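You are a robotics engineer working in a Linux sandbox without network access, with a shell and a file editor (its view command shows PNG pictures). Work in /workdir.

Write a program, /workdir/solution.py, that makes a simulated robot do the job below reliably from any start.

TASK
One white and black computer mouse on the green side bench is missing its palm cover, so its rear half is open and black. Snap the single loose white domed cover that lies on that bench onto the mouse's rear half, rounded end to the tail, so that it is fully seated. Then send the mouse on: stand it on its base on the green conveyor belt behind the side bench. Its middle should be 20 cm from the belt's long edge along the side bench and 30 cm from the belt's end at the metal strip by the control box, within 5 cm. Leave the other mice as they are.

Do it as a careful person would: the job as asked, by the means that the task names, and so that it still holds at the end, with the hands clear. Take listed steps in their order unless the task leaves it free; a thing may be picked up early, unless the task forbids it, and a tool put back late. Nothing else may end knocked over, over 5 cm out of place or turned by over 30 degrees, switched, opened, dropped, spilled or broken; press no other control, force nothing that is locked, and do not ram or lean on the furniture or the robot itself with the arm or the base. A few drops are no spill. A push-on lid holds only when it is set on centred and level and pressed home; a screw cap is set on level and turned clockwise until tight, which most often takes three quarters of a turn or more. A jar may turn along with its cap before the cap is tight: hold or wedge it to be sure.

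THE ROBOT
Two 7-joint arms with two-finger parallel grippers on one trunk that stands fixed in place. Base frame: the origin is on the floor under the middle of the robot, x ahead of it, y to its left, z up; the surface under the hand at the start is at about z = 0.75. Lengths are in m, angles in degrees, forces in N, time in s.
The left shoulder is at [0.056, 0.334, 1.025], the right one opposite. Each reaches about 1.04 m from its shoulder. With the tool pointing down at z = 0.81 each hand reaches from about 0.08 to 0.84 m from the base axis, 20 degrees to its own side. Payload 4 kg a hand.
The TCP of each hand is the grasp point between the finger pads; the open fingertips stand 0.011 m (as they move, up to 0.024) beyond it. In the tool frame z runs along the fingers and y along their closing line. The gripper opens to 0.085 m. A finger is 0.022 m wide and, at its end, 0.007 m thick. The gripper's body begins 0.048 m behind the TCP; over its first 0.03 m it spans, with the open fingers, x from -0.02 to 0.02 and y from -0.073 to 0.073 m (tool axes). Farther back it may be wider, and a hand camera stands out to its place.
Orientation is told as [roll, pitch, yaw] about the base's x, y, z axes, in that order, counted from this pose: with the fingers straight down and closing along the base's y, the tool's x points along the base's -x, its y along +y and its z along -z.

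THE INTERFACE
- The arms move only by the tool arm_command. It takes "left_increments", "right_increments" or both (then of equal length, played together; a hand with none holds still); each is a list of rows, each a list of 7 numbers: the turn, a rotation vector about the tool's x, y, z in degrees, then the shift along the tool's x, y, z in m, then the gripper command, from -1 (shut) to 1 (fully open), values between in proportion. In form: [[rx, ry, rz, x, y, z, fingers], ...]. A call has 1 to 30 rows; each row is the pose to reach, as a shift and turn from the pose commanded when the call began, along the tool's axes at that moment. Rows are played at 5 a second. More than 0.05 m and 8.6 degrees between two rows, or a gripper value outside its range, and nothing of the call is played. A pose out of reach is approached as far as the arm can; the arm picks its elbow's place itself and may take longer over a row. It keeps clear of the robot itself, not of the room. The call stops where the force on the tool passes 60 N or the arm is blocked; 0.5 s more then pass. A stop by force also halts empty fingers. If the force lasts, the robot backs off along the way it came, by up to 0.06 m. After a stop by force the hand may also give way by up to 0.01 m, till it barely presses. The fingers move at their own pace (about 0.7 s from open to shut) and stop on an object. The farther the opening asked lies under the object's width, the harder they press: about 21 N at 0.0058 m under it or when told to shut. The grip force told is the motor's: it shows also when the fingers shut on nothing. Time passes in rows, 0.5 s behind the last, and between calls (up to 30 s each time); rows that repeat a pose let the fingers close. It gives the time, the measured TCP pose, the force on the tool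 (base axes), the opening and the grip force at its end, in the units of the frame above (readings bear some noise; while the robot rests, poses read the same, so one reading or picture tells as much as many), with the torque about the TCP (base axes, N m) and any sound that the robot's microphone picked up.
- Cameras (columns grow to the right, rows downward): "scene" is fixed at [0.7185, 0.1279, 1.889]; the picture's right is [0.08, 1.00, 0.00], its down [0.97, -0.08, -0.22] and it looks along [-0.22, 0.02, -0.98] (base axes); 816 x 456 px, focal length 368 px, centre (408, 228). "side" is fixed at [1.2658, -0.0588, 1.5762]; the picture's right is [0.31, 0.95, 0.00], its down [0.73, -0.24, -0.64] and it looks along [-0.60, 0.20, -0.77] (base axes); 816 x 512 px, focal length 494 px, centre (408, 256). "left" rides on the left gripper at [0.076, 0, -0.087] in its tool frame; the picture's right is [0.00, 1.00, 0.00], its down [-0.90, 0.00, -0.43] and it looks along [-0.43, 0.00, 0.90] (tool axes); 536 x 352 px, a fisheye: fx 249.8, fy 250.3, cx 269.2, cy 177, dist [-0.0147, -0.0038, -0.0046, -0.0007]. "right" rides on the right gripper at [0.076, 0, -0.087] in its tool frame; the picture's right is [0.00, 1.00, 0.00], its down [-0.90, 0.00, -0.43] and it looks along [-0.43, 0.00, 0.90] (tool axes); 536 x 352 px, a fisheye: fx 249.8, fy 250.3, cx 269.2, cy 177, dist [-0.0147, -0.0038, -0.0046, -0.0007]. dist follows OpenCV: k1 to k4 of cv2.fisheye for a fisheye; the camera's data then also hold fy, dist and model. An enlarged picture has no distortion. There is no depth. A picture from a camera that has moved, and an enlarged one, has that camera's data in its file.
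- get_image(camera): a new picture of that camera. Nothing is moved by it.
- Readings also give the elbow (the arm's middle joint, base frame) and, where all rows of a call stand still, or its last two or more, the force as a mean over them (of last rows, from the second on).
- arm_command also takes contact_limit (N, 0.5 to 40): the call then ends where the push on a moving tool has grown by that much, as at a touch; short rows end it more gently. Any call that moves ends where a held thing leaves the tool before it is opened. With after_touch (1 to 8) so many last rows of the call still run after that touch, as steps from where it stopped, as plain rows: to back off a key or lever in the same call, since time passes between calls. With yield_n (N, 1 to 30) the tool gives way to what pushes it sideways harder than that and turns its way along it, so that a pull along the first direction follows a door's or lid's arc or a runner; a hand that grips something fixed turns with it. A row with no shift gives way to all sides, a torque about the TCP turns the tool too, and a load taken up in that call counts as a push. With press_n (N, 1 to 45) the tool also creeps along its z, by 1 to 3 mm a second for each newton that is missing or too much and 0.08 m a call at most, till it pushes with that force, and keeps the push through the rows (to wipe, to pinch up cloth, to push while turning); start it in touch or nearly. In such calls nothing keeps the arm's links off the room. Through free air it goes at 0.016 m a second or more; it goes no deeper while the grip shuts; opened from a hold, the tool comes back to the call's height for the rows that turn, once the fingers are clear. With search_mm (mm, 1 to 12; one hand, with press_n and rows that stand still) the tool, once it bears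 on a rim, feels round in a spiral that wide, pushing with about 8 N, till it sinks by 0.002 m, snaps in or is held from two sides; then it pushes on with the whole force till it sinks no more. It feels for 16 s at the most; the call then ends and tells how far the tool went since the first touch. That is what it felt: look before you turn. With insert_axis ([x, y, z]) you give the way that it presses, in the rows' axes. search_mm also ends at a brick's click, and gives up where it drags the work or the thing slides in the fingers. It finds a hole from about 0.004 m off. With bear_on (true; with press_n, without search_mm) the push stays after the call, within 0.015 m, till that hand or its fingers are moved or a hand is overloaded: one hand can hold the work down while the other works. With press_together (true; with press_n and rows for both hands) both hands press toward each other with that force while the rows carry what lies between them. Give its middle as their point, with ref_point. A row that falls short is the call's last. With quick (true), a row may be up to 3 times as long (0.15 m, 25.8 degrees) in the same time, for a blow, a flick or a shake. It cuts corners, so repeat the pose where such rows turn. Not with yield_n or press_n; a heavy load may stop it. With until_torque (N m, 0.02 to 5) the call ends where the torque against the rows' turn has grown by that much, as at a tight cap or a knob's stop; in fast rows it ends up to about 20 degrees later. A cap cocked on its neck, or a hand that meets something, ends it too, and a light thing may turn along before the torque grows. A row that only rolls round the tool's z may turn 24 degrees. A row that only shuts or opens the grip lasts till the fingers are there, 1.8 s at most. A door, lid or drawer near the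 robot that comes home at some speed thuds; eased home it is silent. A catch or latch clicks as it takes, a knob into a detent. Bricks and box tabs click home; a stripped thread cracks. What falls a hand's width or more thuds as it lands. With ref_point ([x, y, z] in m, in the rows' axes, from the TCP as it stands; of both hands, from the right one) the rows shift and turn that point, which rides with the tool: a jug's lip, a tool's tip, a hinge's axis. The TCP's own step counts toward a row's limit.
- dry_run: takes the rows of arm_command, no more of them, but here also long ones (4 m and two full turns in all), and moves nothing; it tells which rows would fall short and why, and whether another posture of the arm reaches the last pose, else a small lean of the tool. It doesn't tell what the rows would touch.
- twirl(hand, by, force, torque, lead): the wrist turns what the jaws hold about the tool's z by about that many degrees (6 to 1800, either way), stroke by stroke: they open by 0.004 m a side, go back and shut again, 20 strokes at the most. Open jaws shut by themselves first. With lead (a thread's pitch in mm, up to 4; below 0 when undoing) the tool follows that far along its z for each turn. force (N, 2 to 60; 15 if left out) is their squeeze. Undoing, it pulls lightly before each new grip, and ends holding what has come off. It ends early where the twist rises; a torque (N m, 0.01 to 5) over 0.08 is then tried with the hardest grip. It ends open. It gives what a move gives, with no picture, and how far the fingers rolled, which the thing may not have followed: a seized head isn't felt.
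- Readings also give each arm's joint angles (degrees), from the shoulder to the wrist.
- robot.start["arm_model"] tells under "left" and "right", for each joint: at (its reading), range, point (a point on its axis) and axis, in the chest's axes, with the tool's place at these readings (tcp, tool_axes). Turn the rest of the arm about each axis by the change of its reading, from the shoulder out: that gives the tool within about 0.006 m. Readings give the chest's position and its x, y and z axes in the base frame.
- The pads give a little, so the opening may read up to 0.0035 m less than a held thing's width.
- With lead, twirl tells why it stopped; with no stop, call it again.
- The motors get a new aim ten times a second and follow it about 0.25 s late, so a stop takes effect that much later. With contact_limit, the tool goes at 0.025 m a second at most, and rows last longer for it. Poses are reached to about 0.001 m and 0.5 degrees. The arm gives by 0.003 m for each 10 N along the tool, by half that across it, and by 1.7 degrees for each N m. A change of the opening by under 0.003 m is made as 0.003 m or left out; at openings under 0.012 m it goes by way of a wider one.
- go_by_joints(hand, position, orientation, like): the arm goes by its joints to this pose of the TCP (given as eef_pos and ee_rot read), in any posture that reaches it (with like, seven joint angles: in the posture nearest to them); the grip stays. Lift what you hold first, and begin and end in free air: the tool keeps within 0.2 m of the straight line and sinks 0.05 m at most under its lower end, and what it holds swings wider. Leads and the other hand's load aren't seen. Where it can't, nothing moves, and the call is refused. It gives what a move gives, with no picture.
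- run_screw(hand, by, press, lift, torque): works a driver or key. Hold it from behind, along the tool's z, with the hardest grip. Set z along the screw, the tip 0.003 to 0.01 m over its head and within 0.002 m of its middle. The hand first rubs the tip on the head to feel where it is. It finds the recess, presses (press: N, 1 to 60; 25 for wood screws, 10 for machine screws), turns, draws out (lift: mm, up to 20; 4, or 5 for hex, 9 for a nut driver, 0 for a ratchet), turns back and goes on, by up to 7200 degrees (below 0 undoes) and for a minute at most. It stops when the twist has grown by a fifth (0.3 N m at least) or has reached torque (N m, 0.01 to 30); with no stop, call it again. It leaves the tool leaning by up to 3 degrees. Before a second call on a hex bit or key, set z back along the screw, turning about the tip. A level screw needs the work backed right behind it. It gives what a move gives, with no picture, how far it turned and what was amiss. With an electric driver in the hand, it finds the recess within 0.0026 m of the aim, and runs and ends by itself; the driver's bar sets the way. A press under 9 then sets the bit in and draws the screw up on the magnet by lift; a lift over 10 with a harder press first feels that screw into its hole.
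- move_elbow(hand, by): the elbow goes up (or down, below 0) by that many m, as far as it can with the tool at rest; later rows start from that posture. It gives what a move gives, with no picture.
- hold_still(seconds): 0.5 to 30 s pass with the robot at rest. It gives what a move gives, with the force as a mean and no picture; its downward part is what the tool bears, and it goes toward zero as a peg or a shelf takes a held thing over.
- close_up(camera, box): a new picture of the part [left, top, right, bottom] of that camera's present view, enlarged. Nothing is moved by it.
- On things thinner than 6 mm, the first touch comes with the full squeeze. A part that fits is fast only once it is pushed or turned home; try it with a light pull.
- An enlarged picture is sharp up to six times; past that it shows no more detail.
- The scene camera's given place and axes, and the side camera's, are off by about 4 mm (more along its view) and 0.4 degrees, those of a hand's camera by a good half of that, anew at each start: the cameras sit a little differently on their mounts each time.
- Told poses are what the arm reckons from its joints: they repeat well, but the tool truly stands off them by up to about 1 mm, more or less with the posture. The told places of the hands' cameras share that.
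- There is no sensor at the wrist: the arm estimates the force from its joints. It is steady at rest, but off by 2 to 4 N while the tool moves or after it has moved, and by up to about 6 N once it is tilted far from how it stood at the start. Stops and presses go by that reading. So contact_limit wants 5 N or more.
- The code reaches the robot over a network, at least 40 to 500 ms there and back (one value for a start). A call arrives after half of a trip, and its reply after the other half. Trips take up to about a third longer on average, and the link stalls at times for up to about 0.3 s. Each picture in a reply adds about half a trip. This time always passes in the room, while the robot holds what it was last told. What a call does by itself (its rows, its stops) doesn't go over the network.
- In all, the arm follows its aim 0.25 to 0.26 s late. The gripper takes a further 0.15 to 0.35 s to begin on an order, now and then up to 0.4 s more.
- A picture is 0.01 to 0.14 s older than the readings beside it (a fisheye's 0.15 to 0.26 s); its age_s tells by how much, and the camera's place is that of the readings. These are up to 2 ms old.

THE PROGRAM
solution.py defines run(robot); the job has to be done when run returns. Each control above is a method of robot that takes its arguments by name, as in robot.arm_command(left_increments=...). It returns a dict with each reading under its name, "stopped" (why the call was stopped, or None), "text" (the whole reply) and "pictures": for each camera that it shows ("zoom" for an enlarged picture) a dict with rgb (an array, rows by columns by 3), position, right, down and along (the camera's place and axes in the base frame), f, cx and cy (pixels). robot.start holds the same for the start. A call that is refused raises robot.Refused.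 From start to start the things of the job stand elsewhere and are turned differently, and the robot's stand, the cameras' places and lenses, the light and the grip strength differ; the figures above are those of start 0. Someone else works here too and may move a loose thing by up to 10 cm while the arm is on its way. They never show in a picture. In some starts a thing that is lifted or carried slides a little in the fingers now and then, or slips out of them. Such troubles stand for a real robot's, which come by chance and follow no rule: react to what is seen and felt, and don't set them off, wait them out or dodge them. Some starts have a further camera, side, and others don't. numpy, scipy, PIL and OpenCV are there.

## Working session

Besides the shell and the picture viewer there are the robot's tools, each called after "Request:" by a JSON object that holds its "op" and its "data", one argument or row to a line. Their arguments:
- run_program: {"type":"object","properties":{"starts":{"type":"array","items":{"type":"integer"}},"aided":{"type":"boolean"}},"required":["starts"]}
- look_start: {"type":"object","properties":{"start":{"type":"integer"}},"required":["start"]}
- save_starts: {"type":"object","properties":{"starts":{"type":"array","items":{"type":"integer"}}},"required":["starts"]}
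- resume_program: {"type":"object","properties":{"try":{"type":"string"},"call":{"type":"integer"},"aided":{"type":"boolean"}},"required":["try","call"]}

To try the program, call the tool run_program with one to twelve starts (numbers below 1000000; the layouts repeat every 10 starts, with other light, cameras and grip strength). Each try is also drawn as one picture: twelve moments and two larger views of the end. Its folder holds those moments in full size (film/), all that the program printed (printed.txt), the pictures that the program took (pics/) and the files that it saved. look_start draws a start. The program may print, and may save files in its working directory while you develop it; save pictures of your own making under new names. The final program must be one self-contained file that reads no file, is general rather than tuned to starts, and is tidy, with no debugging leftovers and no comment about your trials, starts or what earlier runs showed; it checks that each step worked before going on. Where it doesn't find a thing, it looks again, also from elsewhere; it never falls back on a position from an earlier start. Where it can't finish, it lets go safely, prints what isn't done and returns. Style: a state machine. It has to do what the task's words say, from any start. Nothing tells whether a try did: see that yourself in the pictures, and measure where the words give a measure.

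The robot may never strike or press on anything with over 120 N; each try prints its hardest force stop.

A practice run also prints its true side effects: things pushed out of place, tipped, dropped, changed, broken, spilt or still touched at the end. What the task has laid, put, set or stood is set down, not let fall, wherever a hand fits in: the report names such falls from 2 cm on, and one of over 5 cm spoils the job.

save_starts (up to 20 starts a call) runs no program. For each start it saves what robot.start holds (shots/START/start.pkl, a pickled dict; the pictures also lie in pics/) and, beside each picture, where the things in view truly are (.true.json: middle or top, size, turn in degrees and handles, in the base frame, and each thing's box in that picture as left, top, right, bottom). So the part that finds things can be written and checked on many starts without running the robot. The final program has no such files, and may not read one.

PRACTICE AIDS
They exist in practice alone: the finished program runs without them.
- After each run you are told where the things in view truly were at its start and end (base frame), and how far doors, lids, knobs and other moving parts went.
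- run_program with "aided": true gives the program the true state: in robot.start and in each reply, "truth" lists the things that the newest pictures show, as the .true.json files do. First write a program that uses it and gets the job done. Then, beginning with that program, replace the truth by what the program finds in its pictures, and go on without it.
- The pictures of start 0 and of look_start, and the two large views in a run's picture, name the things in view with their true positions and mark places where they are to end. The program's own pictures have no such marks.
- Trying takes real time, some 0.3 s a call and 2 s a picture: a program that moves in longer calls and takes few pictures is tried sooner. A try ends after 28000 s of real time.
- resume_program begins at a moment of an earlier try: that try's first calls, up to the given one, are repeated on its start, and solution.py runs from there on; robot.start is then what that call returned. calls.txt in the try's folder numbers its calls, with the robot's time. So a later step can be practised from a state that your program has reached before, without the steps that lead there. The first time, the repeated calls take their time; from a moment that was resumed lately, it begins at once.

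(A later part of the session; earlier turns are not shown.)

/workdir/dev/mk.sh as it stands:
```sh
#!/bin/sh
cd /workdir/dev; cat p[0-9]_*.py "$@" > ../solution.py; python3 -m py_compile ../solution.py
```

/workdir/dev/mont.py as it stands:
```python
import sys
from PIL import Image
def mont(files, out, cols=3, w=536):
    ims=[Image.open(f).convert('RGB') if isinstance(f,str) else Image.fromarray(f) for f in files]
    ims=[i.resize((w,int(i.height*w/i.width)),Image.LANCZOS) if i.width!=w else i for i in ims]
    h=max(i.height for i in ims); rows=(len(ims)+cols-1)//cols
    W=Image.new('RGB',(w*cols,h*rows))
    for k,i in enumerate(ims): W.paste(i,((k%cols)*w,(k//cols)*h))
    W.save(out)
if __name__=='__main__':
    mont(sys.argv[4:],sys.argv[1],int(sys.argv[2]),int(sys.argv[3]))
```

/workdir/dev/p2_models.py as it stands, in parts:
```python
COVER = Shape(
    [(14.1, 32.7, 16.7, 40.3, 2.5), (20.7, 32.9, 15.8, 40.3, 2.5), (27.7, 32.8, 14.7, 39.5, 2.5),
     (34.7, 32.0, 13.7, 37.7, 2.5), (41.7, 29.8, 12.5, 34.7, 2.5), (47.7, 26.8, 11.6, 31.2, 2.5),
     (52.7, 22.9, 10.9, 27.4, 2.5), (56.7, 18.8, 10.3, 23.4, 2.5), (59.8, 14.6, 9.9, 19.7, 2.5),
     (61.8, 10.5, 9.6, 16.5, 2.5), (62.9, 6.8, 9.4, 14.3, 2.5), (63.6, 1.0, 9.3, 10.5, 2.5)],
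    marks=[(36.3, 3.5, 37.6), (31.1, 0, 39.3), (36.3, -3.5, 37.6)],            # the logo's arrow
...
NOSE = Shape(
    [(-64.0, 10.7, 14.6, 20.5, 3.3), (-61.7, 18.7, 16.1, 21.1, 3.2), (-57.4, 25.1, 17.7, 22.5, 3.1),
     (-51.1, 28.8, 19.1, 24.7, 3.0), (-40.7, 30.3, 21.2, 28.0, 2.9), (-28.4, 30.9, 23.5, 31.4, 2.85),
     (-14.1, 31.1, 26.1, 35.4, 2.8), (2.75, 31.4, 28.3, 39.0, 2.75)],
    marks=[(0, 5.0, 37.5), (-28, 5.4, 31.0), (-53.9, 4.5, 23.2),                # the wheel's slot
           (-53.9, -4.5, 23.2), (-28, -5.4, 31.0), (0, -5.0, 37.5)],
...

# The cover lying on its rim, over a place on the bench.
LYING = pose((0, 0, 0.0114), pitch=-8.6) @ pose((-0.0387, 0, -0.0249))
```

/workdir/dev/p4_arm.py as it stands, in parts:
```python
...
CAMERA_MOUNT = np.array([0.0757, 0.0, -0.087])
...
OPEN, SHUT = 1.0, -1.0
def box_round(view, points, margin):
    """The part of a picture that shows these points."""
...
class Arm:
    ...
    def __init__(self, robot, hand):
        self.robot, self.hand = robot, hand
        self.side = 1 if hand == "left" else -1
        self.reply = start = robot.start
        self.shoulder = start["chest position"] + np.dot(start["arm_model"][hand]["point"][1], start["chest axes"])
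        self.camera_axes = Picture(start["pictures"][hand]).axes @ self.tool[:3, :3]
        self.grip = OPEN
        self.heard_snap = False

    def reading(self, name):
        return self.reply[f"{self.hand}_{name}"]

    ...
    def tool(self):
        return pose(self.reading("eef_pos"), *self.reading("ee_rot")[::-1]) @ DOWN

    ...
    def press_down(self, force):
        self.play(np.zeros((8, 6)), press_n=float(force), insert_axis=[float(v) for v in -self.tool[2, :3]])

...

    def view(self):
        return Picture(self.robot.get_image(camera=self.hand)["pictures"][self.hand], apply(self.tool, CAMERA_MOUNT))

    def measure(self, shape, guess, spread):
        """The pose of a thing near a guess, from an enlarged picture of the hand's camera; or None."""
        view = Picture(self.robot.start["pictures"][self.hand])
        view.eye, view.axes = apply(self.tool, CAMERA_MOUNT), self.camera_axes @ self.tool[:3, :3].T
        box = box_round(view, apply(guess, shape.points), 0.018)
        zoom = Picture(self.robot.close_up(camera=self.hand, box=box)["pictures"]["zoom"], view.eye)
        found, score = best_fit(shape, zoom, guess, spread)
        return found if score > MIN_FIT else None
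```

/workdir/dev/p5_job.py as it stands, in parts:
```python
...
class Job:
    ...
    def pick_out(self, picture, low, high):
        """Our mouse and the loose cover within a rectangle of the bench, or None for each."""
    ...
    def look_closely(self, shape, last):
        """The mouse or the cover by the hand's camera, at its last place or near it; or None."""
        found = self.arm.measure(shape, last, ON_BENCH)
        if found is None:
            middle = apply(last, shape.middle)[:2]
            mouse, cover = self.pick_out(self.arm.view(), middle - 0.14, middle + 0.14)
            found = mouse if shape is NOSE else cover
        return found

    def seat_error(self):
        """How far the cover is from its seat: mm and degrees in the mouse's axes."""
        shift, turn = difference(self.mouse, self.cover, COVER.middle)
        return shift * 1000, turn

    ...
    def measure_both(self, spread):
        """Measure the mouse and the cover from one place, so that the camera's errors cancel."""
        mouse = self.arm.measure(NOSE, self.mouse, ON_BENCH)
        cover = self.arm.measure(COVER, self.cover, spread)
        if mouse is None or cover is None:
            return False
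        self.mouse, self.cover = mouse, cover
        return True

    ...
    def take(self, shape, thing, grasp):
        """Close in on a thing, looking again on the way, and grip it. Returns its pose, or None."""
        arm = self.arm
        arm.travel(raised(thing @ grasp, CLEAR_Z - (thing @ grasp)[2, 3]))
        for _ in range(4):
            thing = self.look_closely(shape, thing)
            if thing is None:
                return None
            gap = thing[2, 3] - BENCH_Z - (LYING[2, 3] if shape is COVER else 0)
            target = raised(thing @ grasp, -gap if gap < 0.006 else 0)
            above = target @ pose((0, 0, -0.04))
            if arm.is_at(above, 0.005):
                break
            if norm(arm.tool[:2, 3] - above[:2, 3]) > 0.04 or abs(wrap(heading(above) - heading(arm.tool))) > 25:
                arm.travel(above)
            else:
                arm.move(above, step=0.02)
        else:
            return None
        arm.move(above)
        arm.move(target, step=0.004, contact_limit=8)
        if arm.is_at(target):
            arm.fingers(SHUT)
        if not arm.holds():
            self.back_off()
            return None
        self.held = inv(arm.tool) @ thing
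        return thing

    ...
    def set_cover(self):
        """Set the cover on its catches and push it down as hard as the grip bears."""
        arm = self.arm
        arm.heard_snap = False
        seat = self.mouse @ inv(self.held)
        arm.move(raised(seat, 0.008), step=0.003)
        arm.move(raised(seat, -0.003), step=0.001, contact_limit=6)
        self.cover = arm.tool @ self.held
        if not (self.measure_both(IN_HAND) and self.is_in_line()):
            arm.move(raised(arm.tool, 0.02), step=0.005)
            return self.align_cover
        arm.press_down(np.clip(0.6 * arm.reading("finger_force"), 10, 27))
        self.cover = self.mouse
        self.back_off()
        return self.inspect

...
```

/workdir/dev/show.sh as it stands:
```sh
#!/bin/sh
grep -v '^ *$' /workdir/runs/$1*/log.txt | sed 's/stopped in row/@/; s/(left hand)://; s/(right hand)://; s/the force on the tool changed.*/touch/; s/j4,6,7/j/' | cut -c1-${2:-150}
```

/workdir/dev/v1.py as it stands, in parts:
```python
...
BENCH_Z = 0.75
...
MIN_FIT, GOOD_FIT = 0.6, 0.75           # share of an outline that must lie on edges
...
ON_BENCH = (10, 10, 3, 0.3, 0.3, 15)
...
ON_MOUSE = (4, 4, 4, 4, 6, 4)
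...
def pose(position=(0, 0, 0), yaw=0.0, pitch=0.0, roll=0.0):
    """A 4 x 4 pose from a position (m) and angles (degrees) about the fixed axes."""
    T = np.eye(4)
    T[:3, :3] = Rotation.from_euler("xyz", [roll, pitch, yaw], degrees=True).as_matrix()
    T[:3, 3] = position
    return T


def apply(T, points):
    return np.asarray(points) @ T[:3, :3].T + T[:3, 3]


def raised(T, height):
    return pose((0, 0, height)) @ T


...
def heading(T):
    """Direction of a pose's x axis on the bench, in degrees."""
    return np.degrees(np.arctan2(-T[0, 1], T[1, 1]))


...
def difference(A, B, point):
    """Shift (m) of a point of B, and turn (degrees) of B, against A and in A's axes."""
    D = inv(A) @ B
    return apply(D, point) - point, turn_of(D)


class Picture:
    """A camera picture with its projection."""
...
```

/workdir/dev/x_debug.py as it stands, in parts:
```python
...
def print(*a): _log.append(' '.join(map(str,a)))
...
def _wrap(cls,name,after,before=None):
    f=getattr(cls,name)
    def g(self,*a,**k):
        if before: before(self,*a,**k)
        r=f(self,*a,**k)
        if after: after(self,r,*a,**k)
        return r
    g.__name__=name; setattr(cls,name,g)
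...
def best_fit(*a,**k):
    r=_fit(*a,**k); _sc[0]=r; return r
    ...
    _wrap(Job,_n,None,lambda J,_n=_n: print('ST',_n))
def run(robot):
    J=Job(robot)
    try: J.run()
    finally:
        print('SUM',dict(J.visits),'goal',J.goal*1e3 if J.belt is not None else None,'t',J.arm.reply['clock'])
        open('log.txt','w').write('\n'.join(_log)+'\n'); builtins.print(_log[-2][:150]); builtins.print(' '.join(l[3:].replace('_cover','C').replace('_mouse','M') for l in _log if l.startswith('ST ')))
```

```bash
cd /workdir/dev; cat > ed.py <<'E'
def sub(f,a,b):
    f='/workdir/dev/'+f; s=open(f).read(); assert s.count(a)==1,(f,a,s.count(a)); open(f,'w').write(s.replace(a,b))
def cut(f,a,b,new):
    "replace from the start of a up to (not including) b"
    f='/workdir/dev/'+f; s=open(f).read(); assert s.count(a)==1,(f,a,s.count(a)); i=s.index(a); j=len(s) if b is None else s.index(b,i+1); open(f,'w').write(s[:i]+new+s[j:])
E
python3 - <<'E'
from ed import *
sub('p4_arm.py',"        self.grip = OPEN\n","        self.camera_mount = CAMERA_MOUNT.copy()\n        self.grip = OPEN\n")
cut('p4_arm.py',"    def view(self):",None,'''    def view(self):
        data = self.robot.get_image(camera=self.hand)["pictures"][self.hand]
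        return Picture(data, apply(self.tool, self.camera_mount))

    def close_up(self, points, margin):
        """An enlarged picture of these points from the hand's camera."""
        view = Picture(self.robot.start["pictures"][self.hand], apply(self.tool, self.camera_mount))
        view.axes = self.camera_axes @ self.tool[:3, :3].T
        reply = self.robot.close_up(camera=self.hand, box=box_round(view, points, margin))
        return Picture(reply["pictures"]["zoom"], view.eye)

    def measure(self, shape, guess, spread):
        """The pose of a thing near a guess; or None."""
        found, score = best_fit(shape, self.close_up(apply(guess, shape.points), 0.018), guess, spread)
        return found if score > MIN_FIT else None

    def measure_at_rest(self, shape, guess):
        """The same for a thing that rests on the bench, whose known height corrects the camera's place."""
        found = self.measure(shape, at_rest(shape, guess), ON_BENCH)
        if found is None:
            return None
        error = found[2, 3] - at_rest(shape, found)[2, 3]
        self.camera_mount -= error * self.tool[2, :3]
        return raised(found, -error)
''')
open('p2_models.py','a').write('''

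def at_rest(shape, T):
    """The pose of the mouse or the cover when it rests on the bench, at this place and heading."""
    rest = LYING if shape is COVER else np.eye(4)
    return pose((*T[:2, 3], BENCH_Z + rest[2, 3]), heading(T)) @ pose() @ np.diag([1, 1, 1, 1]) @ (rest - np.outer(rest[:, 3] - (0, 0, 0, 1), (0, 0, 0, 1)))
''')
cut('p2_models.py',"# The cover lying on its rim",None,'''# The cover lying on its rim, with its middle over the origin.
LYING = pose((0, 0, 0.0114), pitch=-8.6) @ pose((-0.0387, 0, -0.0249))


def at_rest(shape, T):
    """The pose of the mouse or the cover resting on the bench, with the place and the heading of T."""
    rest = LYING if shape is COVER else np.eye(4)
    return pose((*(T @ inv(rest))[:2, 3], BENCH_Z), heading(T)) @ rest
''')
cut('p5_job.py',"        found = self.arm.measure(shape, last, ON_BENCH)","    def seat_error",'''        if shape is COVER and not lies_flat(last):
            return self.arm.measure(COVER, last, ON_MOUSE)
        found = self.arm.measure_at_rest(shape, last)
        if found is None:
            middle = apply(last, shape.middle)[:2]
            mouse, cover = self.pick_out(self.arm.view(), middle - 0.14, middle + 0.14)
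            found = mouse if shape is NOSE else cover
        return found

''')
open('p2_models.py','a').write('''

def lies_flat(cover):
    shift, turn = difference(at_rest(COVER, cover), cover, COVER.middle)
    return norm(shift) < 0.012 and norm(turn) < 4
''')
sub('p5_job.py',"""            gap = thing[2, 3] - BENCH_Z - (LYING[2, 3] if shape is COVER else 0)
            target = raised(thing @ grasp, -gap if gap < 0.006 else 0)
""","            target = thing @ grasp\n")
sub('p5_job.py',"mouse = self.arm.measure(NOSE, self.mouse, ON_BENCH)\n        cover = self.arm.measure(COVER, self.cover, spread)","mouse = self.arm.measure_at_rest(NOSE, self.mouse)\n        cover = self.arm.measure(COVER, self.cover, spread)")
sub('p5_job.py',"        arm.press_down(np.clip(0.6 * arm.reading(\"finger_force\"), 10, 27))\n        self.cover = self.mouse\n","")
sub('p5_job.py',"Set the cover on its catches and push it down as hard as the grip bears.","Set the cover on its catches and let go of it.")
sub('x_debug.py',"def run(robot):","""def _truth(J):
    r=J.robot.get_image(camera=J.arm.hand)
    if 'truth' in r: print('  truth',[(o['name'][:8],o['centre'],o['yaw'],o['tilt']) for o in r['truth'] if 'centre' in o and o['name'] in('white palm cover','finished mouse')])
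_wrap(Job,'measure_both',lambda J,r,*a: 'truth' in J.robot.start and _truth(J))
def run(robot):""")
E
./mk.sh x_debug.py
```

```text
(no output)
```

Request:
{"op": "run_program", "data": {
  "starts": [15,12],
  "aided": true
}}

```text
start 15: the program ran to its end; ended at 81 s after 63 calls; force stops 0; side effects: none; picture: runs/013_start15/film.png
truly, at the start (base frame, m): finished mouse middle [0.565, 0.064, 0.769], turned 59.0 degrees; conveyor belt top [0.88, 0.2, 0.753], turned -90.0 degrees; white palm cover middle [0.49, -0.08, 0.762], turned -90.0 degrees; bag of light guides middle [0.505, 0.451, 0.798], turned -90.0 degrees; right mouse button middle [0.578, 0.035, 0.777], turned to -0.0 degrees (shut 0.0, open 1.0); left mouse button middle [0.708, -0.074, 0.78], turned to -0.0 degrees (shut 0.0, open 1.0); scroll wheel middle [0.705, -0.054, 0.777], turned to -0.0 degrees (shut 0.0, open 360.0); frosted light guide middle [0.665, -0.265, 0.757], turned -81.0 degrees; yellow speed button middle [0.573, 0.059, 0.784], slid to -0.0 (shut 0.0, open 0.001); scroll wheel middle [0.594, 0.047, 0.774], turned to -0.0 degrees (shut 0.0, open 360.0); yellow speed button middle [0.729, -0.061, 0.787], slid to -0.0 (shut 0.0, open 0.001); frosted light guide middle [0.555, 0.07, 0.778], turned 59.0 degrees; right mouse button middle [0.718, -0.039, 0.78], turned to -0.0 degrees (shut 0.0, open 1.0); frosted light guide middle [0.68, -0.288, 0.759], turned 0.0 degrees; left mouse button middle [0.597, 0.066, 0.777], turned to -0.0 degrees (shut 0.0, open 1.0); frosted light guide middle [0.693, -0.275, 0.752], turned -157.0 degrees
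truly, at the end (base frame, m): finished mouse middle [0.837, 0.102, 0.772], turned 74.0 degrees; conveyor belt top [0.88, 0.2, 0.753], turned -90.0 degrees; bag of light guides middle [0.505, 0.451, 0.798], turned -90.0 degrees; left mouse button middle [0.703, 0.495, 0.78], turned to -0.0 degrees (shut 0.0, open 1.0); scroll wheel middle [0.698, 0.515, 0.777], turned to -0.0 degrees (shut 0.0, open 360.0); yellow thumb button middle [0.714, 0.48, 0.775], slid to -0.0 (shut 0.0, open 0.001); right mouse button middle [0.71, 0.531, 0.78], turned to -0.0 degrees (shut 0.0, open 1.0); yellow speed button middle [0.723, 0.51, 0.787], slid to -0.0 (shut 0.0, open 0.001); left mouse button middle [0.703, 0.589, 0.78], turned to -0.0 degrees (shut 0.0, open 1.0); frosted light guide middle [0.68, -0.288, 0.759], turned 0.0 degrees; yellow thumb button middle [0.714, 0.573, 0.775], slid to -0.0 (shut 0.0, open 0.001); scroll wheel middle [0.7, 0.609, 0.777], turned to -0.0 degrees (shut 0.0, open 360.0); frosted light guide middle [0.705, -0.314, 0.77], turned -179.0 degrees; frosted light guide middle [0.743, 0.506, 0.781], turned -101.0 degrees; frosted light guide middle [0.665, -0.265, 0.757], turned -81.0 degrees; loose-covered mouse middle [0.732, 0.508, 0.772], turned -101.0 degrees
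truly, parts that move: right mouse button turns from 0 (shut) to 1 (open) degrees: -0 at the start, -0 to -0 on the way, -0 at the end; left mouse button turns from 0 (shut) to 1 (open) degrees: -0 at the start, -0 to -0 on the way, -0 at the end; scroll wheel turns from 0 (shut) to 360 (open) degrees: -0 at the start, -0 to -0 on the way, -0 at the end; yellow speed button slides from 0 (shut) to 1 (open) mm: -0 at the start, -0 to -0 on the way, -0 at the end; scroll wheel turns from 0 (shut) to 360 (open) degrees: -0 at the start, -0 to -0 on the way, 0 at the end; right mouse button turns from 0 (shut) to 1 (open) degrees: -0 at the start, -0 to -0 on the way, -0 at the end; left mouse button turns from 0 (shut) to 1 (open) degrees: -0 at the start, -0 to -0 on the way, -0 at the end; left mouse button turns from 0 (shut) to 1 (open) degrees: -0 at the start, -0 to -0 on the way, -0 at the end
Done: the cover is seated and the mouse stands on the belt.
survey pickC alignC setC inspect pressC inspect pickM placeM checkM

start 12: the program ran to its end; ended at 81 s after 62 calls; force stops 0; side effects: none; picture: runs/013_start12/film.png
truly, at the start (base frame, m): finished mouse middle [0.53, 0.085, 0.769], turned 31.0 degrees; conveyor belt top [0.83, 0.2, 0.753], turned -90.0 degrees; white palm cover middle [0.44, -0.08, 0.762], turned -90.0 degrees; frosted light guide middle [0.615, -0.265, 0.757], turned -81.0 degrees; left mouse button middle [0.658, -0.074, 0.78], turned to -0.0 degrees (shut 0.0, open 1.0); frosted light guide middle [0.63, -0.288, 0.759], turned 0.0 degrees; scroll wheel middle [0.655, -0.054, 0.777], turned to -0.0 degrees (shut 0.0, open 360.0); yellow speed button middle [0.679, -0.061, 0.787], slid to -0.0 (shut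 0.0, open 0.001); frosted light guide middle [0.643, -0.275, 0.752], turned -157.0 degrees; frosted light guide middle [0.645, -0.289, 0.758], turned -134.0 degrees; frosted light guide middle [0.524, 0.094, 0.778], turned 31.0 degrees; bag of light guides middle [0.455, 0.45, 0.798], turned -90.0 degrees; frosted light guide middle [0.655, -0.314, 0.77], turned -180.0 degrees; frosted light guide middle [0.648, -0.301, 0.76], turned -110.0 degrees; right mouse button middle [0.668, -0.039, 0.78], turned to -0.0 degrees (shut 0.0, open 1.0); frosted light guide middle [0.699, -0.066, 0.781], turned -105.0 degrees
truly, at the end (base frame, m): finished mouse middle [0.783, 0.091, 0.772], turned 72.0 degrees; conveyor belt top [0.83, 0.2, 0.753], turned -90.0 degrees; bag of light guides middle [0.455, 0.45, 0.798], turned -90.0 degrees; left mouse button middle [0.653, 0.495, 0.78], turned to -0.0 degrees (shut 0.0, open 1.0); scroll wheel middle [0.649, 0.514, 0.777], turned to -0.0 degrees (shut 0.0, open 360.0); yellow thumb button middle [0.664, 0.48, 0.775], slid to -0.0 (shut 0.0, open 0.001); right mouse button middle [0.66, 0.531, 0.78], turned to -0.0 degrees (shut 0.0, open 1.0); yellow speed button middle [0.673, 0.51, 0.787], slid to -0.0 (shut 0.0, open 0.001); left mouse button middle [0.654, 0.589, 0.78], turned to -0.0 degrees (shut 0.0, open 1.0); frosted light guide middle [0.693, 0.506, 0.781], turned -101.0 degrees; yellow thumb button middle [0.664, 0.573, 0.775], slid to -0.0 (shut 0.0, open 0.001); loose-covered mouse middle [0.682, 0.508, 0.772], turned -101.0 degrees; scroll wheel middle [0.65, 0.609, 0.777], turned to -0.0 degrees (shut 0.0, open 360.0); frosted light guide middle [0.63, -0.288, 0.759], turned 0.0 degrees; frosted light guide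 middle [0.655, -0.314, 0.77], turned -180.0 degrees; yellow speed button middle [0.674, 0.603, 0.787], slid to -0.0 (shut 0.0, open 0.001)
truly, parts that move: left mouse button turns from 0 (shut) to 1 (open) degrees: -0 at the start, -0 to -0 on the way, -0 at the end; scroll wheel turns from 0 (shut) to 360 (open) degrees: -0 at the start, -0 to -0 on the way, -0 at the end; yellow speed button slides from 0 (shut) to 1 (open) mm: -0 at the start, -0 to -0 on the way, -0 at the end; right mouse button turns from 0 (shut) to 1 (open) degrees: -0 at the start, -0 to -0 on the way, -0 at the end; left mouse button turns from 0 (shut) to 1 (open) degrees: -0 at the start, -0 to -0 on the way, -0 at the end; scroll wheel turns from 0 (shut) to 360 (open) degrees: -0 at the start, -0 to -0 on the way, -0 at the end; yellow thumb button slides from 0 (shut) to 1 (open) mm: -0 at the start, -0 to -0 on the way, -0 at the end; left mouse button turns from 0 (shut) to 1 (open) degrees: -0 at the start, -0 to -0 on the way, -0 at the end
Done: the cover is seated and the mouse stands on the belt.
survey pickC alignC setC inspect pressC inspect pickM placeM checkM
```

```bash
cd /workdir; for s in 15 12; do dev/show.sh 013_start$s 420| grep -E 'both|truth|heard' | sed "s/'white pa'/C/g; s/'finished'/M/g" | cut -c1-260; done; python3 dev/mont.py /tmp/m.png 3 450 $(ls runs/013_start15/pics/*zoom.png | tail -9 | sed -n '1p;3p;5p;6p;8p;9p')
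```

```text
  both True [-0.1 -0.2  1.4] [ 0.5 -0.7 -0.2]
  truth [(M, [0.564, 0.064, 0.769], 59.0, 0), (C, [0.531, 0.085, 0.776], 59.0, 0), (M, [0.738, -0.063, 0.772], -105.0, 0), (C, [0.776, -0.073, 0.777], -105.0, 0)]
  both True [0.3 0.  1.4] [ 0.1 -0.3  0.1]
  truth [(M, [0.564, 0.064, 0.769], 59.0, 0), (C, [0.531, 0.085, 0.776], 59.0, 0), (M, [0.738, -0.063, 0.772], -105.0, 0), (C, [0.776, -0.073, 0.777], -105.0, 0)]
  mv l t46 8 [532.9 82.1 811.0|0.0 14.9 149.1] F [-9.5  4.6 30.2] g0.0/11 j 103 24 1 roll 27 pi  ['heard: snap']
  both True [-0.9  0.3  0.5] [ 0.3 -0.2  0. ]
  truth [(M, [0.564, 0.064, 0.769], 59.0, 0), (C, [0.531, 0.084, 0.774], 59.0, 0), (M, [0.738, -0.063, 0.772], -105.0, 0), (C, [0.776, -0.073, 0.777], -105.0, 0)]
  both True [ 0.1 -0.  -0. ] [ 0.3 -0.3 -0. ]
  truth [(M, [0.837, 0.102, 0.772], 74.0, 0), (C, [0.8, 0.113, 0.777], 74.0, 0), (C, [0.776, -0.073, 0.777], -105.0, 0), (M, [0.738, -0.063, 0.772], -105.0, 0)]
  both True [-0.  -0.   1.6] [ 0.3  0.1 -0.2]
  truth [(M, [0.53, 0.084, 0.769], 31.0, 0), (C, [0.51, 0.118, 0.776], 31.0, 1), (M, [0.688, -0.063, 0.772], -105.0, 0), (C, [0.726, -0.073, 0.777], -105.0, 0)]
  both True [ 0.2 -0.1  1.5] [ 0.2 -0.3  0.3]
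  truth [(M, [0.53, 0.084, 0.769], 31.0, 0), (C, [0.51, 0.118, 0.776], 31.0, 0), (M, [0.688, -0.063, 0.772], -105.0, 0), (C, [0.726, -0.073, 0.777], -105.0, 0)]
  mv l t45 8 [511.3 113.2 811.8|-0.5 14.6 120.0] F [-7.8  4.1 29.4] g0.0/32 j 107 25 46 roll -4 pi  ['heard: snap']
  both True [-0.5  0.6  0.1] [ 0.1 -0.2 -0.1]
  truth [(M, [0.531, 0.084, 0.769], 31.0, 0), (C, [0.511, 0.118, 0.774], 31.0, 0), (M, [0.688, -0.063, 0.772], -105.0, 0), (C, [0.726, -0.073, 0.777], -105.0, 0)]
  both True [-0.   0.1 -0.2] [ 0.3 -0.   0.2]
  truth [(M, [0.783, 0.091, 0.772], 72.0, 0), (C, [0.746, 0.103, 0.777], 72.0, 0), (C, [0.726, -0.073, 0.777], -105.0, 0), (M, [0.688, -0.063, 0.772], -105.0, 0)]
```

View /tmp/m.png

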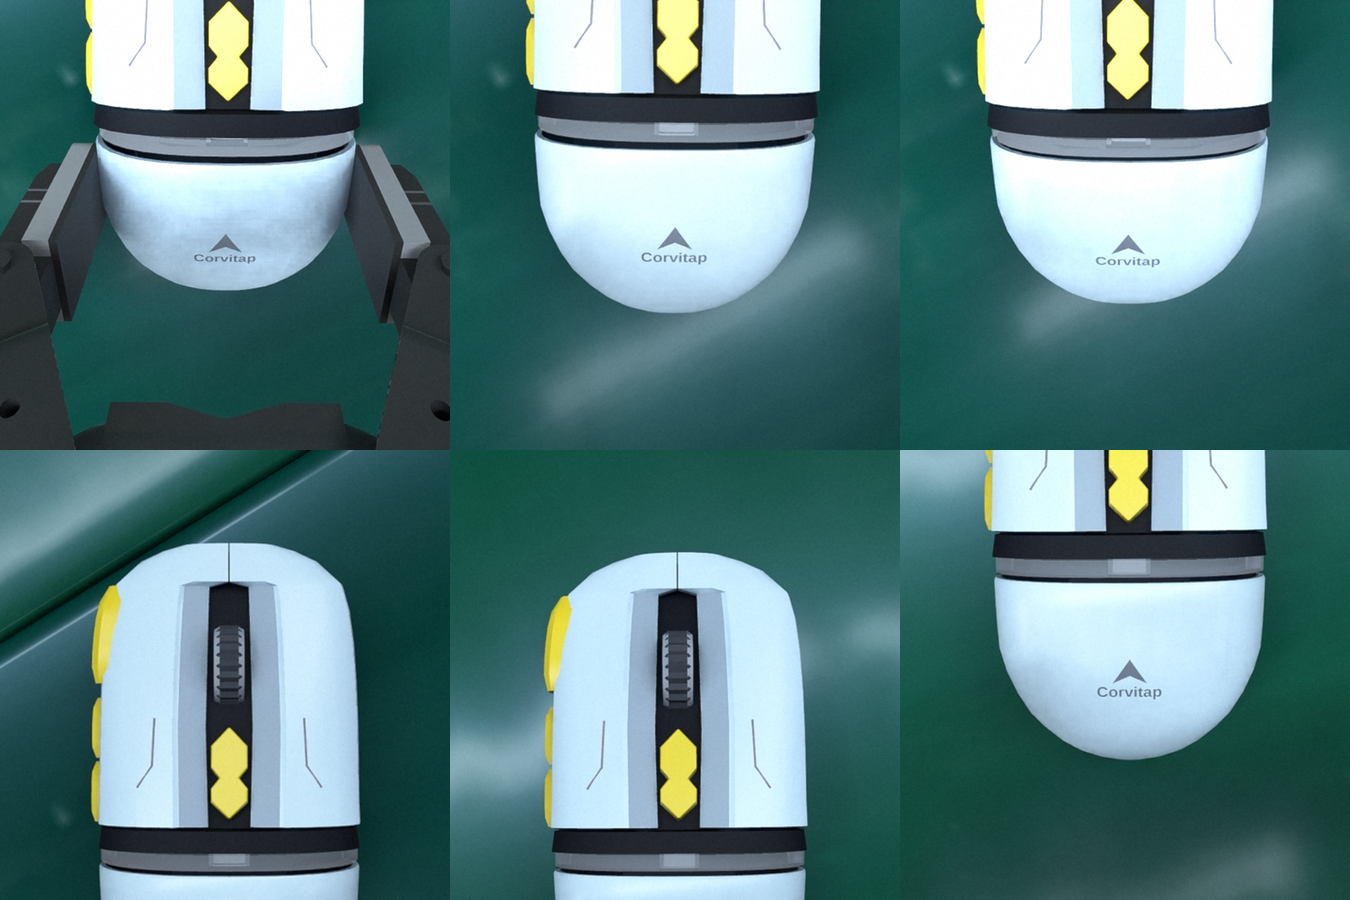

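Request:
{"op": "run_program", "data": {
  "starts": [101,102,103,104,105,106,107,108,109,110,111,112]
}}

```text
start 101: the program ran to its end; ended at 102 s after 59 calls; force stops 0; side effects: none; picture: runs/014_start101/film.png
truly, at the start (base frame, m): finished mouse middle [0.469, 0.036, 0.769], turned 98.0 degrees; conveyor belt top [0.83, 0.15, 0.753], turned -90.0 degrees; frosted light guide middle [0.615, -0.315, 0.757], turned -81.0 degrees; frosted light guide middle [0.63, -0.338, 0.759], turned 0.0 degrees; yellow speed button middle [0.478, 0.037, 0.784], slid to -0.0 (shut 0.0, open 0.001); frosted light guide middle [0.655, -0.364, 0.77], turned -179.0 degrees; frosted light guide middle [0.458, 0.034, 0.778], turned 98.0 degrees; left mouse button middle [0.492, 0.058, 0.777], turned to -0.0 degrees (shut 0.0, open 1.0); frosted light guide middle [0.645, -0.339, 0.758], turned -134.0 degrees; frosted light guide middle [0.648, -0.351, 0.76], turned -110.0 degrees; frosted light guide middle [0.643, -0.325, 0.752], turned -157.0 degrees; frosted light guide middle [0.656, -0.368, 0.761], turned -111.0 degrees; frosted light guide middle [0.67, -0.352, 0.767], turned 52.0 degrees; scroll wheel middle [0.503, 0.041, 0.774], turned to -0.0 degrees (shut 0.0, open 360.0); right mouse button middle [0.497, 0.022, 0.777], turned to -0.0 degrees (shut 0.0, open 1.0); frosted light guide middle [0.67, -0.374, 0.762], turned -8.0 degrees
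truly, at the end (base frame, m): finished mouse middle [0.783, 0.049, 0.772], turned 68.0 degrees; conveyor belt top [0.83, 0.15, 0.753], turned -90.0 degrees; bag of light guides middle [0.455, 0.401, 0.798], turned -90.0 degrees; scroll wheel middle [0.648, 0.465, 0.777], turned to -0.0 degrees (shut 0.0, open 360.0); left mouse button middle [0.653, 0.445, 0.78], turned to -0.0 degrees (shut 0.0, open 1.0); right mouse button middle [0.66, 0.481, 0.78], turned to -0.0 degrees (shut 0.0, open 1.0); yellow speed button middle [0.673, 0.46, 0.787], slid to -0.0 (shut 0.0, open 0.001); left mouse button middle [0.653, 0.539, 0.78], turned to -0.0 degrees (shut 0.0, open 1.0); scroll wheel middle [0.65, 0.559, 0.777], turned to -0.0 degrees (shut 0.0, open 360.0); yellow thumb button middle [0.664, 0.523, 0.775], slid to -0.0 (shut 0.0, open 0.001); frosted light guide middle [0.63, -0.338, 0.759], turned 0.0 degrees; yellow speed button middle [0.674, 0.553, 0.787], slid to -0.0 (shut 0.0, open 0.001); frosted light guide middle [0.655, -0.364, 0.77], turned -179.0 degrees; frosted light guide middle [0.615, -0.315, 0.757], turned -81.0 degrees; right mouse button middle [0.662, 0.574, 0.78], turned to -0.0 degrees (shut 0.0, open 1.0); frosted light guide middle [0.693, 0.456, 0.781], turned -101.0 degrees
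truly, parts that move: yellow speed button slides from 0 (shut) to 1 (open) mm: -0 at the start, -0 to -0 on the way, -0 at the end; left mouse button turns from 0 (shut) to 1 (open) degrees: -0 at the start, -0 to -0 on the way, -0 at the end; scroll wheel turns from 0 (shut) to 360 (open) degrees: -0 at the start, -0 to -0 on the way, -0 at the end; right mouse button turns from 0 (shut) to 1 (open) degrees: -0 at the start, -0 to -0 on the way, -0 at the end; scroll wheel turns from 0 (shut) to 360 (open) degrees: -0 at the start, -0 to -0 on the way, -0 at the end; left mouse button turns from 0 (shut) to 1 (open) degrees: -0 at the start, -0 to -0 on the way, -0 at the end; right mouse button turns from 0 (shut) to 1 (open) degrees: -0 at the start, -0 to -0 on the way, -0 at the end; left mouse button turns from 0 (shut) to 1 (open) degrees: -0 at the start, -0 to -0 on the way, -0 at the end
Done: the cover is seated and the mouse stands on the belt.
survey pickC alignC setC inspect pressC inspect pickM placeM checkM

start 102: the program ran to its end; ended at 85 s after 58 calls; force stops 0; side effects: none; picture: runs/014_start102/film.png
truly, at the start (base frame, m): finished mouse middle [0.53, 0.085, 0.769], turned 31.0 degrees; conveyor belt top [0.83, 0.2, 0.753], turned -90.0 degrees; bag of light guides middle [0.455, 0.45, 0.798], turned -90.0 degrees; yellow thumb button middle [0.664, 0.48, 0.775], slid to -0.0 (shut 0.0, open 0.001); left mouse button middle [0.653, 0.495, 0.78], turned to -0.0 degrees (shut 0.0, open 1.0); white palm cover middle [0.44, -0.08, 0.762], turned -90.0 degrees; frosted light guide middle [0.524, 0.094, 0.778], turned 31.0 degrees; yellow speed button middle [0.673, 0.51, 0.787], slid to -0.0 (shut 0.0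, open 0.001); scroll wheel middle [0.649, 0.514, 0.777], turned to -0.0 degrees (shut 0.0, open 360.0); left mouse button middle [0.658, -0.074, 0.78], turned to -0.0 degrees (shut 0.0, open 1.0); yellow speed button middle [0.535, 0.077, 0.784], slid to -0.0 (shut 0.0, open 0.001); frosted light guide middle [0.615, -0.265, 0.757], turned -81.0 degrees; frosted light guide middle [0.693, 0.506, 0.781], turned -101.0 degrees; scroll wheel middle [0.655, -0.054, 0.777], turned to -0.0 degrees (shut 0.0, open 360.0); yellow speed button middle [0.679, -0.061, 0.787], slid to -0.0 (shut 0.0, open 0.001); left mouse button middle [0.559, 0.072, 0.777], turned to -0.0 degrees (shut 0.0, open 1.0)
truly, at the end (base frame, m): finished mouse middle [0.788, 0.106, 0.772], turned 72.0 degrees; conveyor belt top [0.83, 0.2, 0.753], turned -90.0 degrees; bag of light guides middle [0.455, 0.45, 0.798], turned -90.0 degrees; left mouse button middle [0.653, 0.495, 0.78], turned to -0.0 degrees (shut 0.0, open 1.0); scroll wheel middle [0.649, 0.514, 0.777], turned to -0.0 degrees (shut 0.0, open 360.0); yellow thumb button middle [0.664, 0.48, 0.775], slid to -0.0 (shut 0.0, open 0.001); right mouse button middle [0.66, 0.531, 0.78], turned to -0.0 degrees (shut 0.0, open 1.0); yellow speed button middle [0.673, 0.51, 0.787], slid to -0.0 (shut 0.0, open 0.001); left mouse button middle [0.654, 0.589, 0.78], turned to -0.0 degrees (shut 0.0, open 1.0); frosted light guide middle [0.693, 0.506, 0.781], turned -101.0 degrees; yellow thumb button middle [0.664, 0.573, 0.775], slid to -0.0 (shut 0.0, open 0.001); loose-covered mouse middle [0.682, 0.508, 0.772], turned -101.0 degrees; scroll wheel middle [0.65, 0.609, 0.777], turned to -0.0 degrees (shut 0.0, open 360.0); frosted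 light guide middle [0.63, -0.288, 0.759], turned 0.0 degrees; frosted light guide middle [0.655, -0.314, 0.77], turned -180.0 degrees; frosted light guide middle [0.656, -0.318, 0.761], turned -111.0 degrees
truly, parts that move: yellow thumb button slides from 0 (shut) to 1 (open) mm: -0 at the start, -0 to -0 on the way, -0 at the end; left mouse button turns from 0 (shut) to 1 (open) degrees: -0 at the start, -0 to -0 on the way, -0 at the end; yellow speed button slides from 0 (shut) to 1 (open) mm: -0 at the start, -0 to -0 on the way, -0 at the end; scroll wheel turns from 0 (shut) to 360 (open) degrees: -0 at the start, -0 to -0 on the way, -0 at the end; left mouse button turns from 0 (shut) to 1 (open) degrees: -0 at the start, -0 to -0 on the way, -0 at the end; scroll wheel turns from 0 (shut) to 360 (open) degrees: -0 at the start, -0 to -0 on the way, -0 at the end; left mouse button turns from 0 (shut) to 1 (open) degrees: -0 at the start, -0 to -0 on the way, -0 at the end; left mouse button turns from 0 (shut) to 1 (open) degrees: -0 at the start, -0 to -0 on the way, -0 at the end
Done: the cover is seated and the mouse stands on the belt.
survey pickC alignC setC inspect pressC inspect pickM placeM checkM

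start 103: the program ran to its end; ended at 93 s after 59 calls; force stops 0; side effects: none; picture: runs/014_start103/film.png
truly, at the start (base frame, m): finished mouse middle [0.536, 0.053, 0.769], turned -152.0 degrees; conveyor belt top [0.83, 0.2, 0.753], turned -90.0 degrees; white palm cover middle [0.44, -0.08, 0.762], turned -90.0 degrees; frosted light guide middle [0.615, -0.265, 0.757], turned -81.0 degrees; right mouse button middle [0.54, 0.085, 0.777], turned to -0.0 degrees (shut 0.0, open 1.0); yellow speed button middle [0.532, 0.062, 0.784], slid to -0.0 (shut 0.0, open 0.001); scroll wheel middle [0.52, 0.084, 0.774], turned to -0.0 degrees (shut 0.0, open 360.0); left mouse button middle [0.508, 0.068, 0.777], turned to -0.0 degrees (shut 0.0, open 1.0); frosted light guide middle [0.63, -0.288, 0.759], turned 0.0 degrees; frosted light guide middle [0.643, -0.275, 0.752], turned -157.0 degrees; frosted light guide middle [0.645, -0.289, 0.758], turned -134.0 degrees; frosted light guide middle [0.541, 0.044, 0.778], turned -152.0 degrees; frosted light guide middle [0.655, -0.314, 0.77], turned -180.0 degrees; frosted light guide middle [0.648, -0.301, 0.76], turned -110.0 degrees; left mouse button middle [0.658, -0.074, 0.78], turned to -0.0 degrees (shut 0.0, open 1.0); yellow thumb button middle [0.503, 0.05, 0.772], slid to -0.0 (shut 0.0, open 0.001)
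truly, at the end (base frame, m): finished mouse middle [0.777, 0.103, 0.772], turned -107.0 degrees; conveyor belt top [0.83, 0.2, 0.753], turned -90.0 degrees; bag of light guides middle [0.455, 0.45, 0.798], turned -90.0 degrees; left mouse button middle [0.653, 0.495, 0.78], turned to -0.0 degrees (shut 0.0, open 1.0); scroll wheel middle [0.649, 0.514, 0.777], turned to -0.0 degrees (shut 0.0, open 360.0); yellow thumb button middle [0.664, 0.48, 0.775], slid to -0.0 (shut 0.0, open 0.001); right mouse button middle [0.66, 0.531, 0.78], turned to -0.0 degrees (shut 0.0, open 1.0); yellow speed button middle [0.673, 0.51, 0.787], slid to -0.0 (shut 0.0, open 0.001); left mouse button middle [0.654, 0.589, 0.78], turned to -0.0 degrees (shut 0.0, open 1.0); frosted light guide middle [0.693, 0.506, 0.781], turned -101.0 degrees; yellow thumb button middle [0.664, 0.573, 0.775], slid to -0.0 (shut 0.0, open 0.001); loose-covered mouse middle [0.682, 0.508, 0.772], turned -101.0 degrees; scroll wheel middle [0.65, 0.609, 0.777], turned to -0.0 degrees (shut 0.0, open 360.0); frosted light guide middle [0.63, -0.288, 0.759], turned 0.0 degrees; frosted light guide middle [0.655, -0.314, 0.77], turned -180.0 degrees; yellow speed button middle [0.674, 0.603, 0.787], slid to -0.0 (shut 0.0, open 0.001)
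truly, parts that move: right mouse button turns from 0 (shut) to 1 (open) degrees: -0 at the start, -0 to -0 on the way, -0 at the end; yellow speed button slides from 0 (shut) to 1 (open) mm: -0 at the start, -0 to -0 on the way, -0 at the end; scroll wheel turns from 0 (shut) to 360 (open) degrees: -0 at the start, -0 to -0 on the way, -0 at the end; left mouse button turns from 0 (shut) to 1 (open) degrees: -0 at the start, -0 to -0 on the way, -0 at the end; left mouse button turns from 0 (shut) to 1 (open) degrees: -0 at the start, -0 to -0 on the way, -0 at the end; yellow thumb button slides from 0 (shut) to 1 (open) mm: -0 at the start, -0 to -0 on the way, -0 at the end; left mouse button turns from 0 (shut) to 1 (open) degrees: -0 at the start, -0 to -0 on the way, -0 at the end; left mouse button turns from 0 (shut) to 1 (open) degrees: -0 at the start, -0 to -0 on the way, -0 at the end
Done: the cover is seated and the mouse stands on the belt.
survey pickC alignC setC inspect pressC inspect pickM placeM checkM

start 104: the program ran to its end; ended at 93 s after 60 calls; force stops 0; side effects: none; picture: runs/014_start104/film.png
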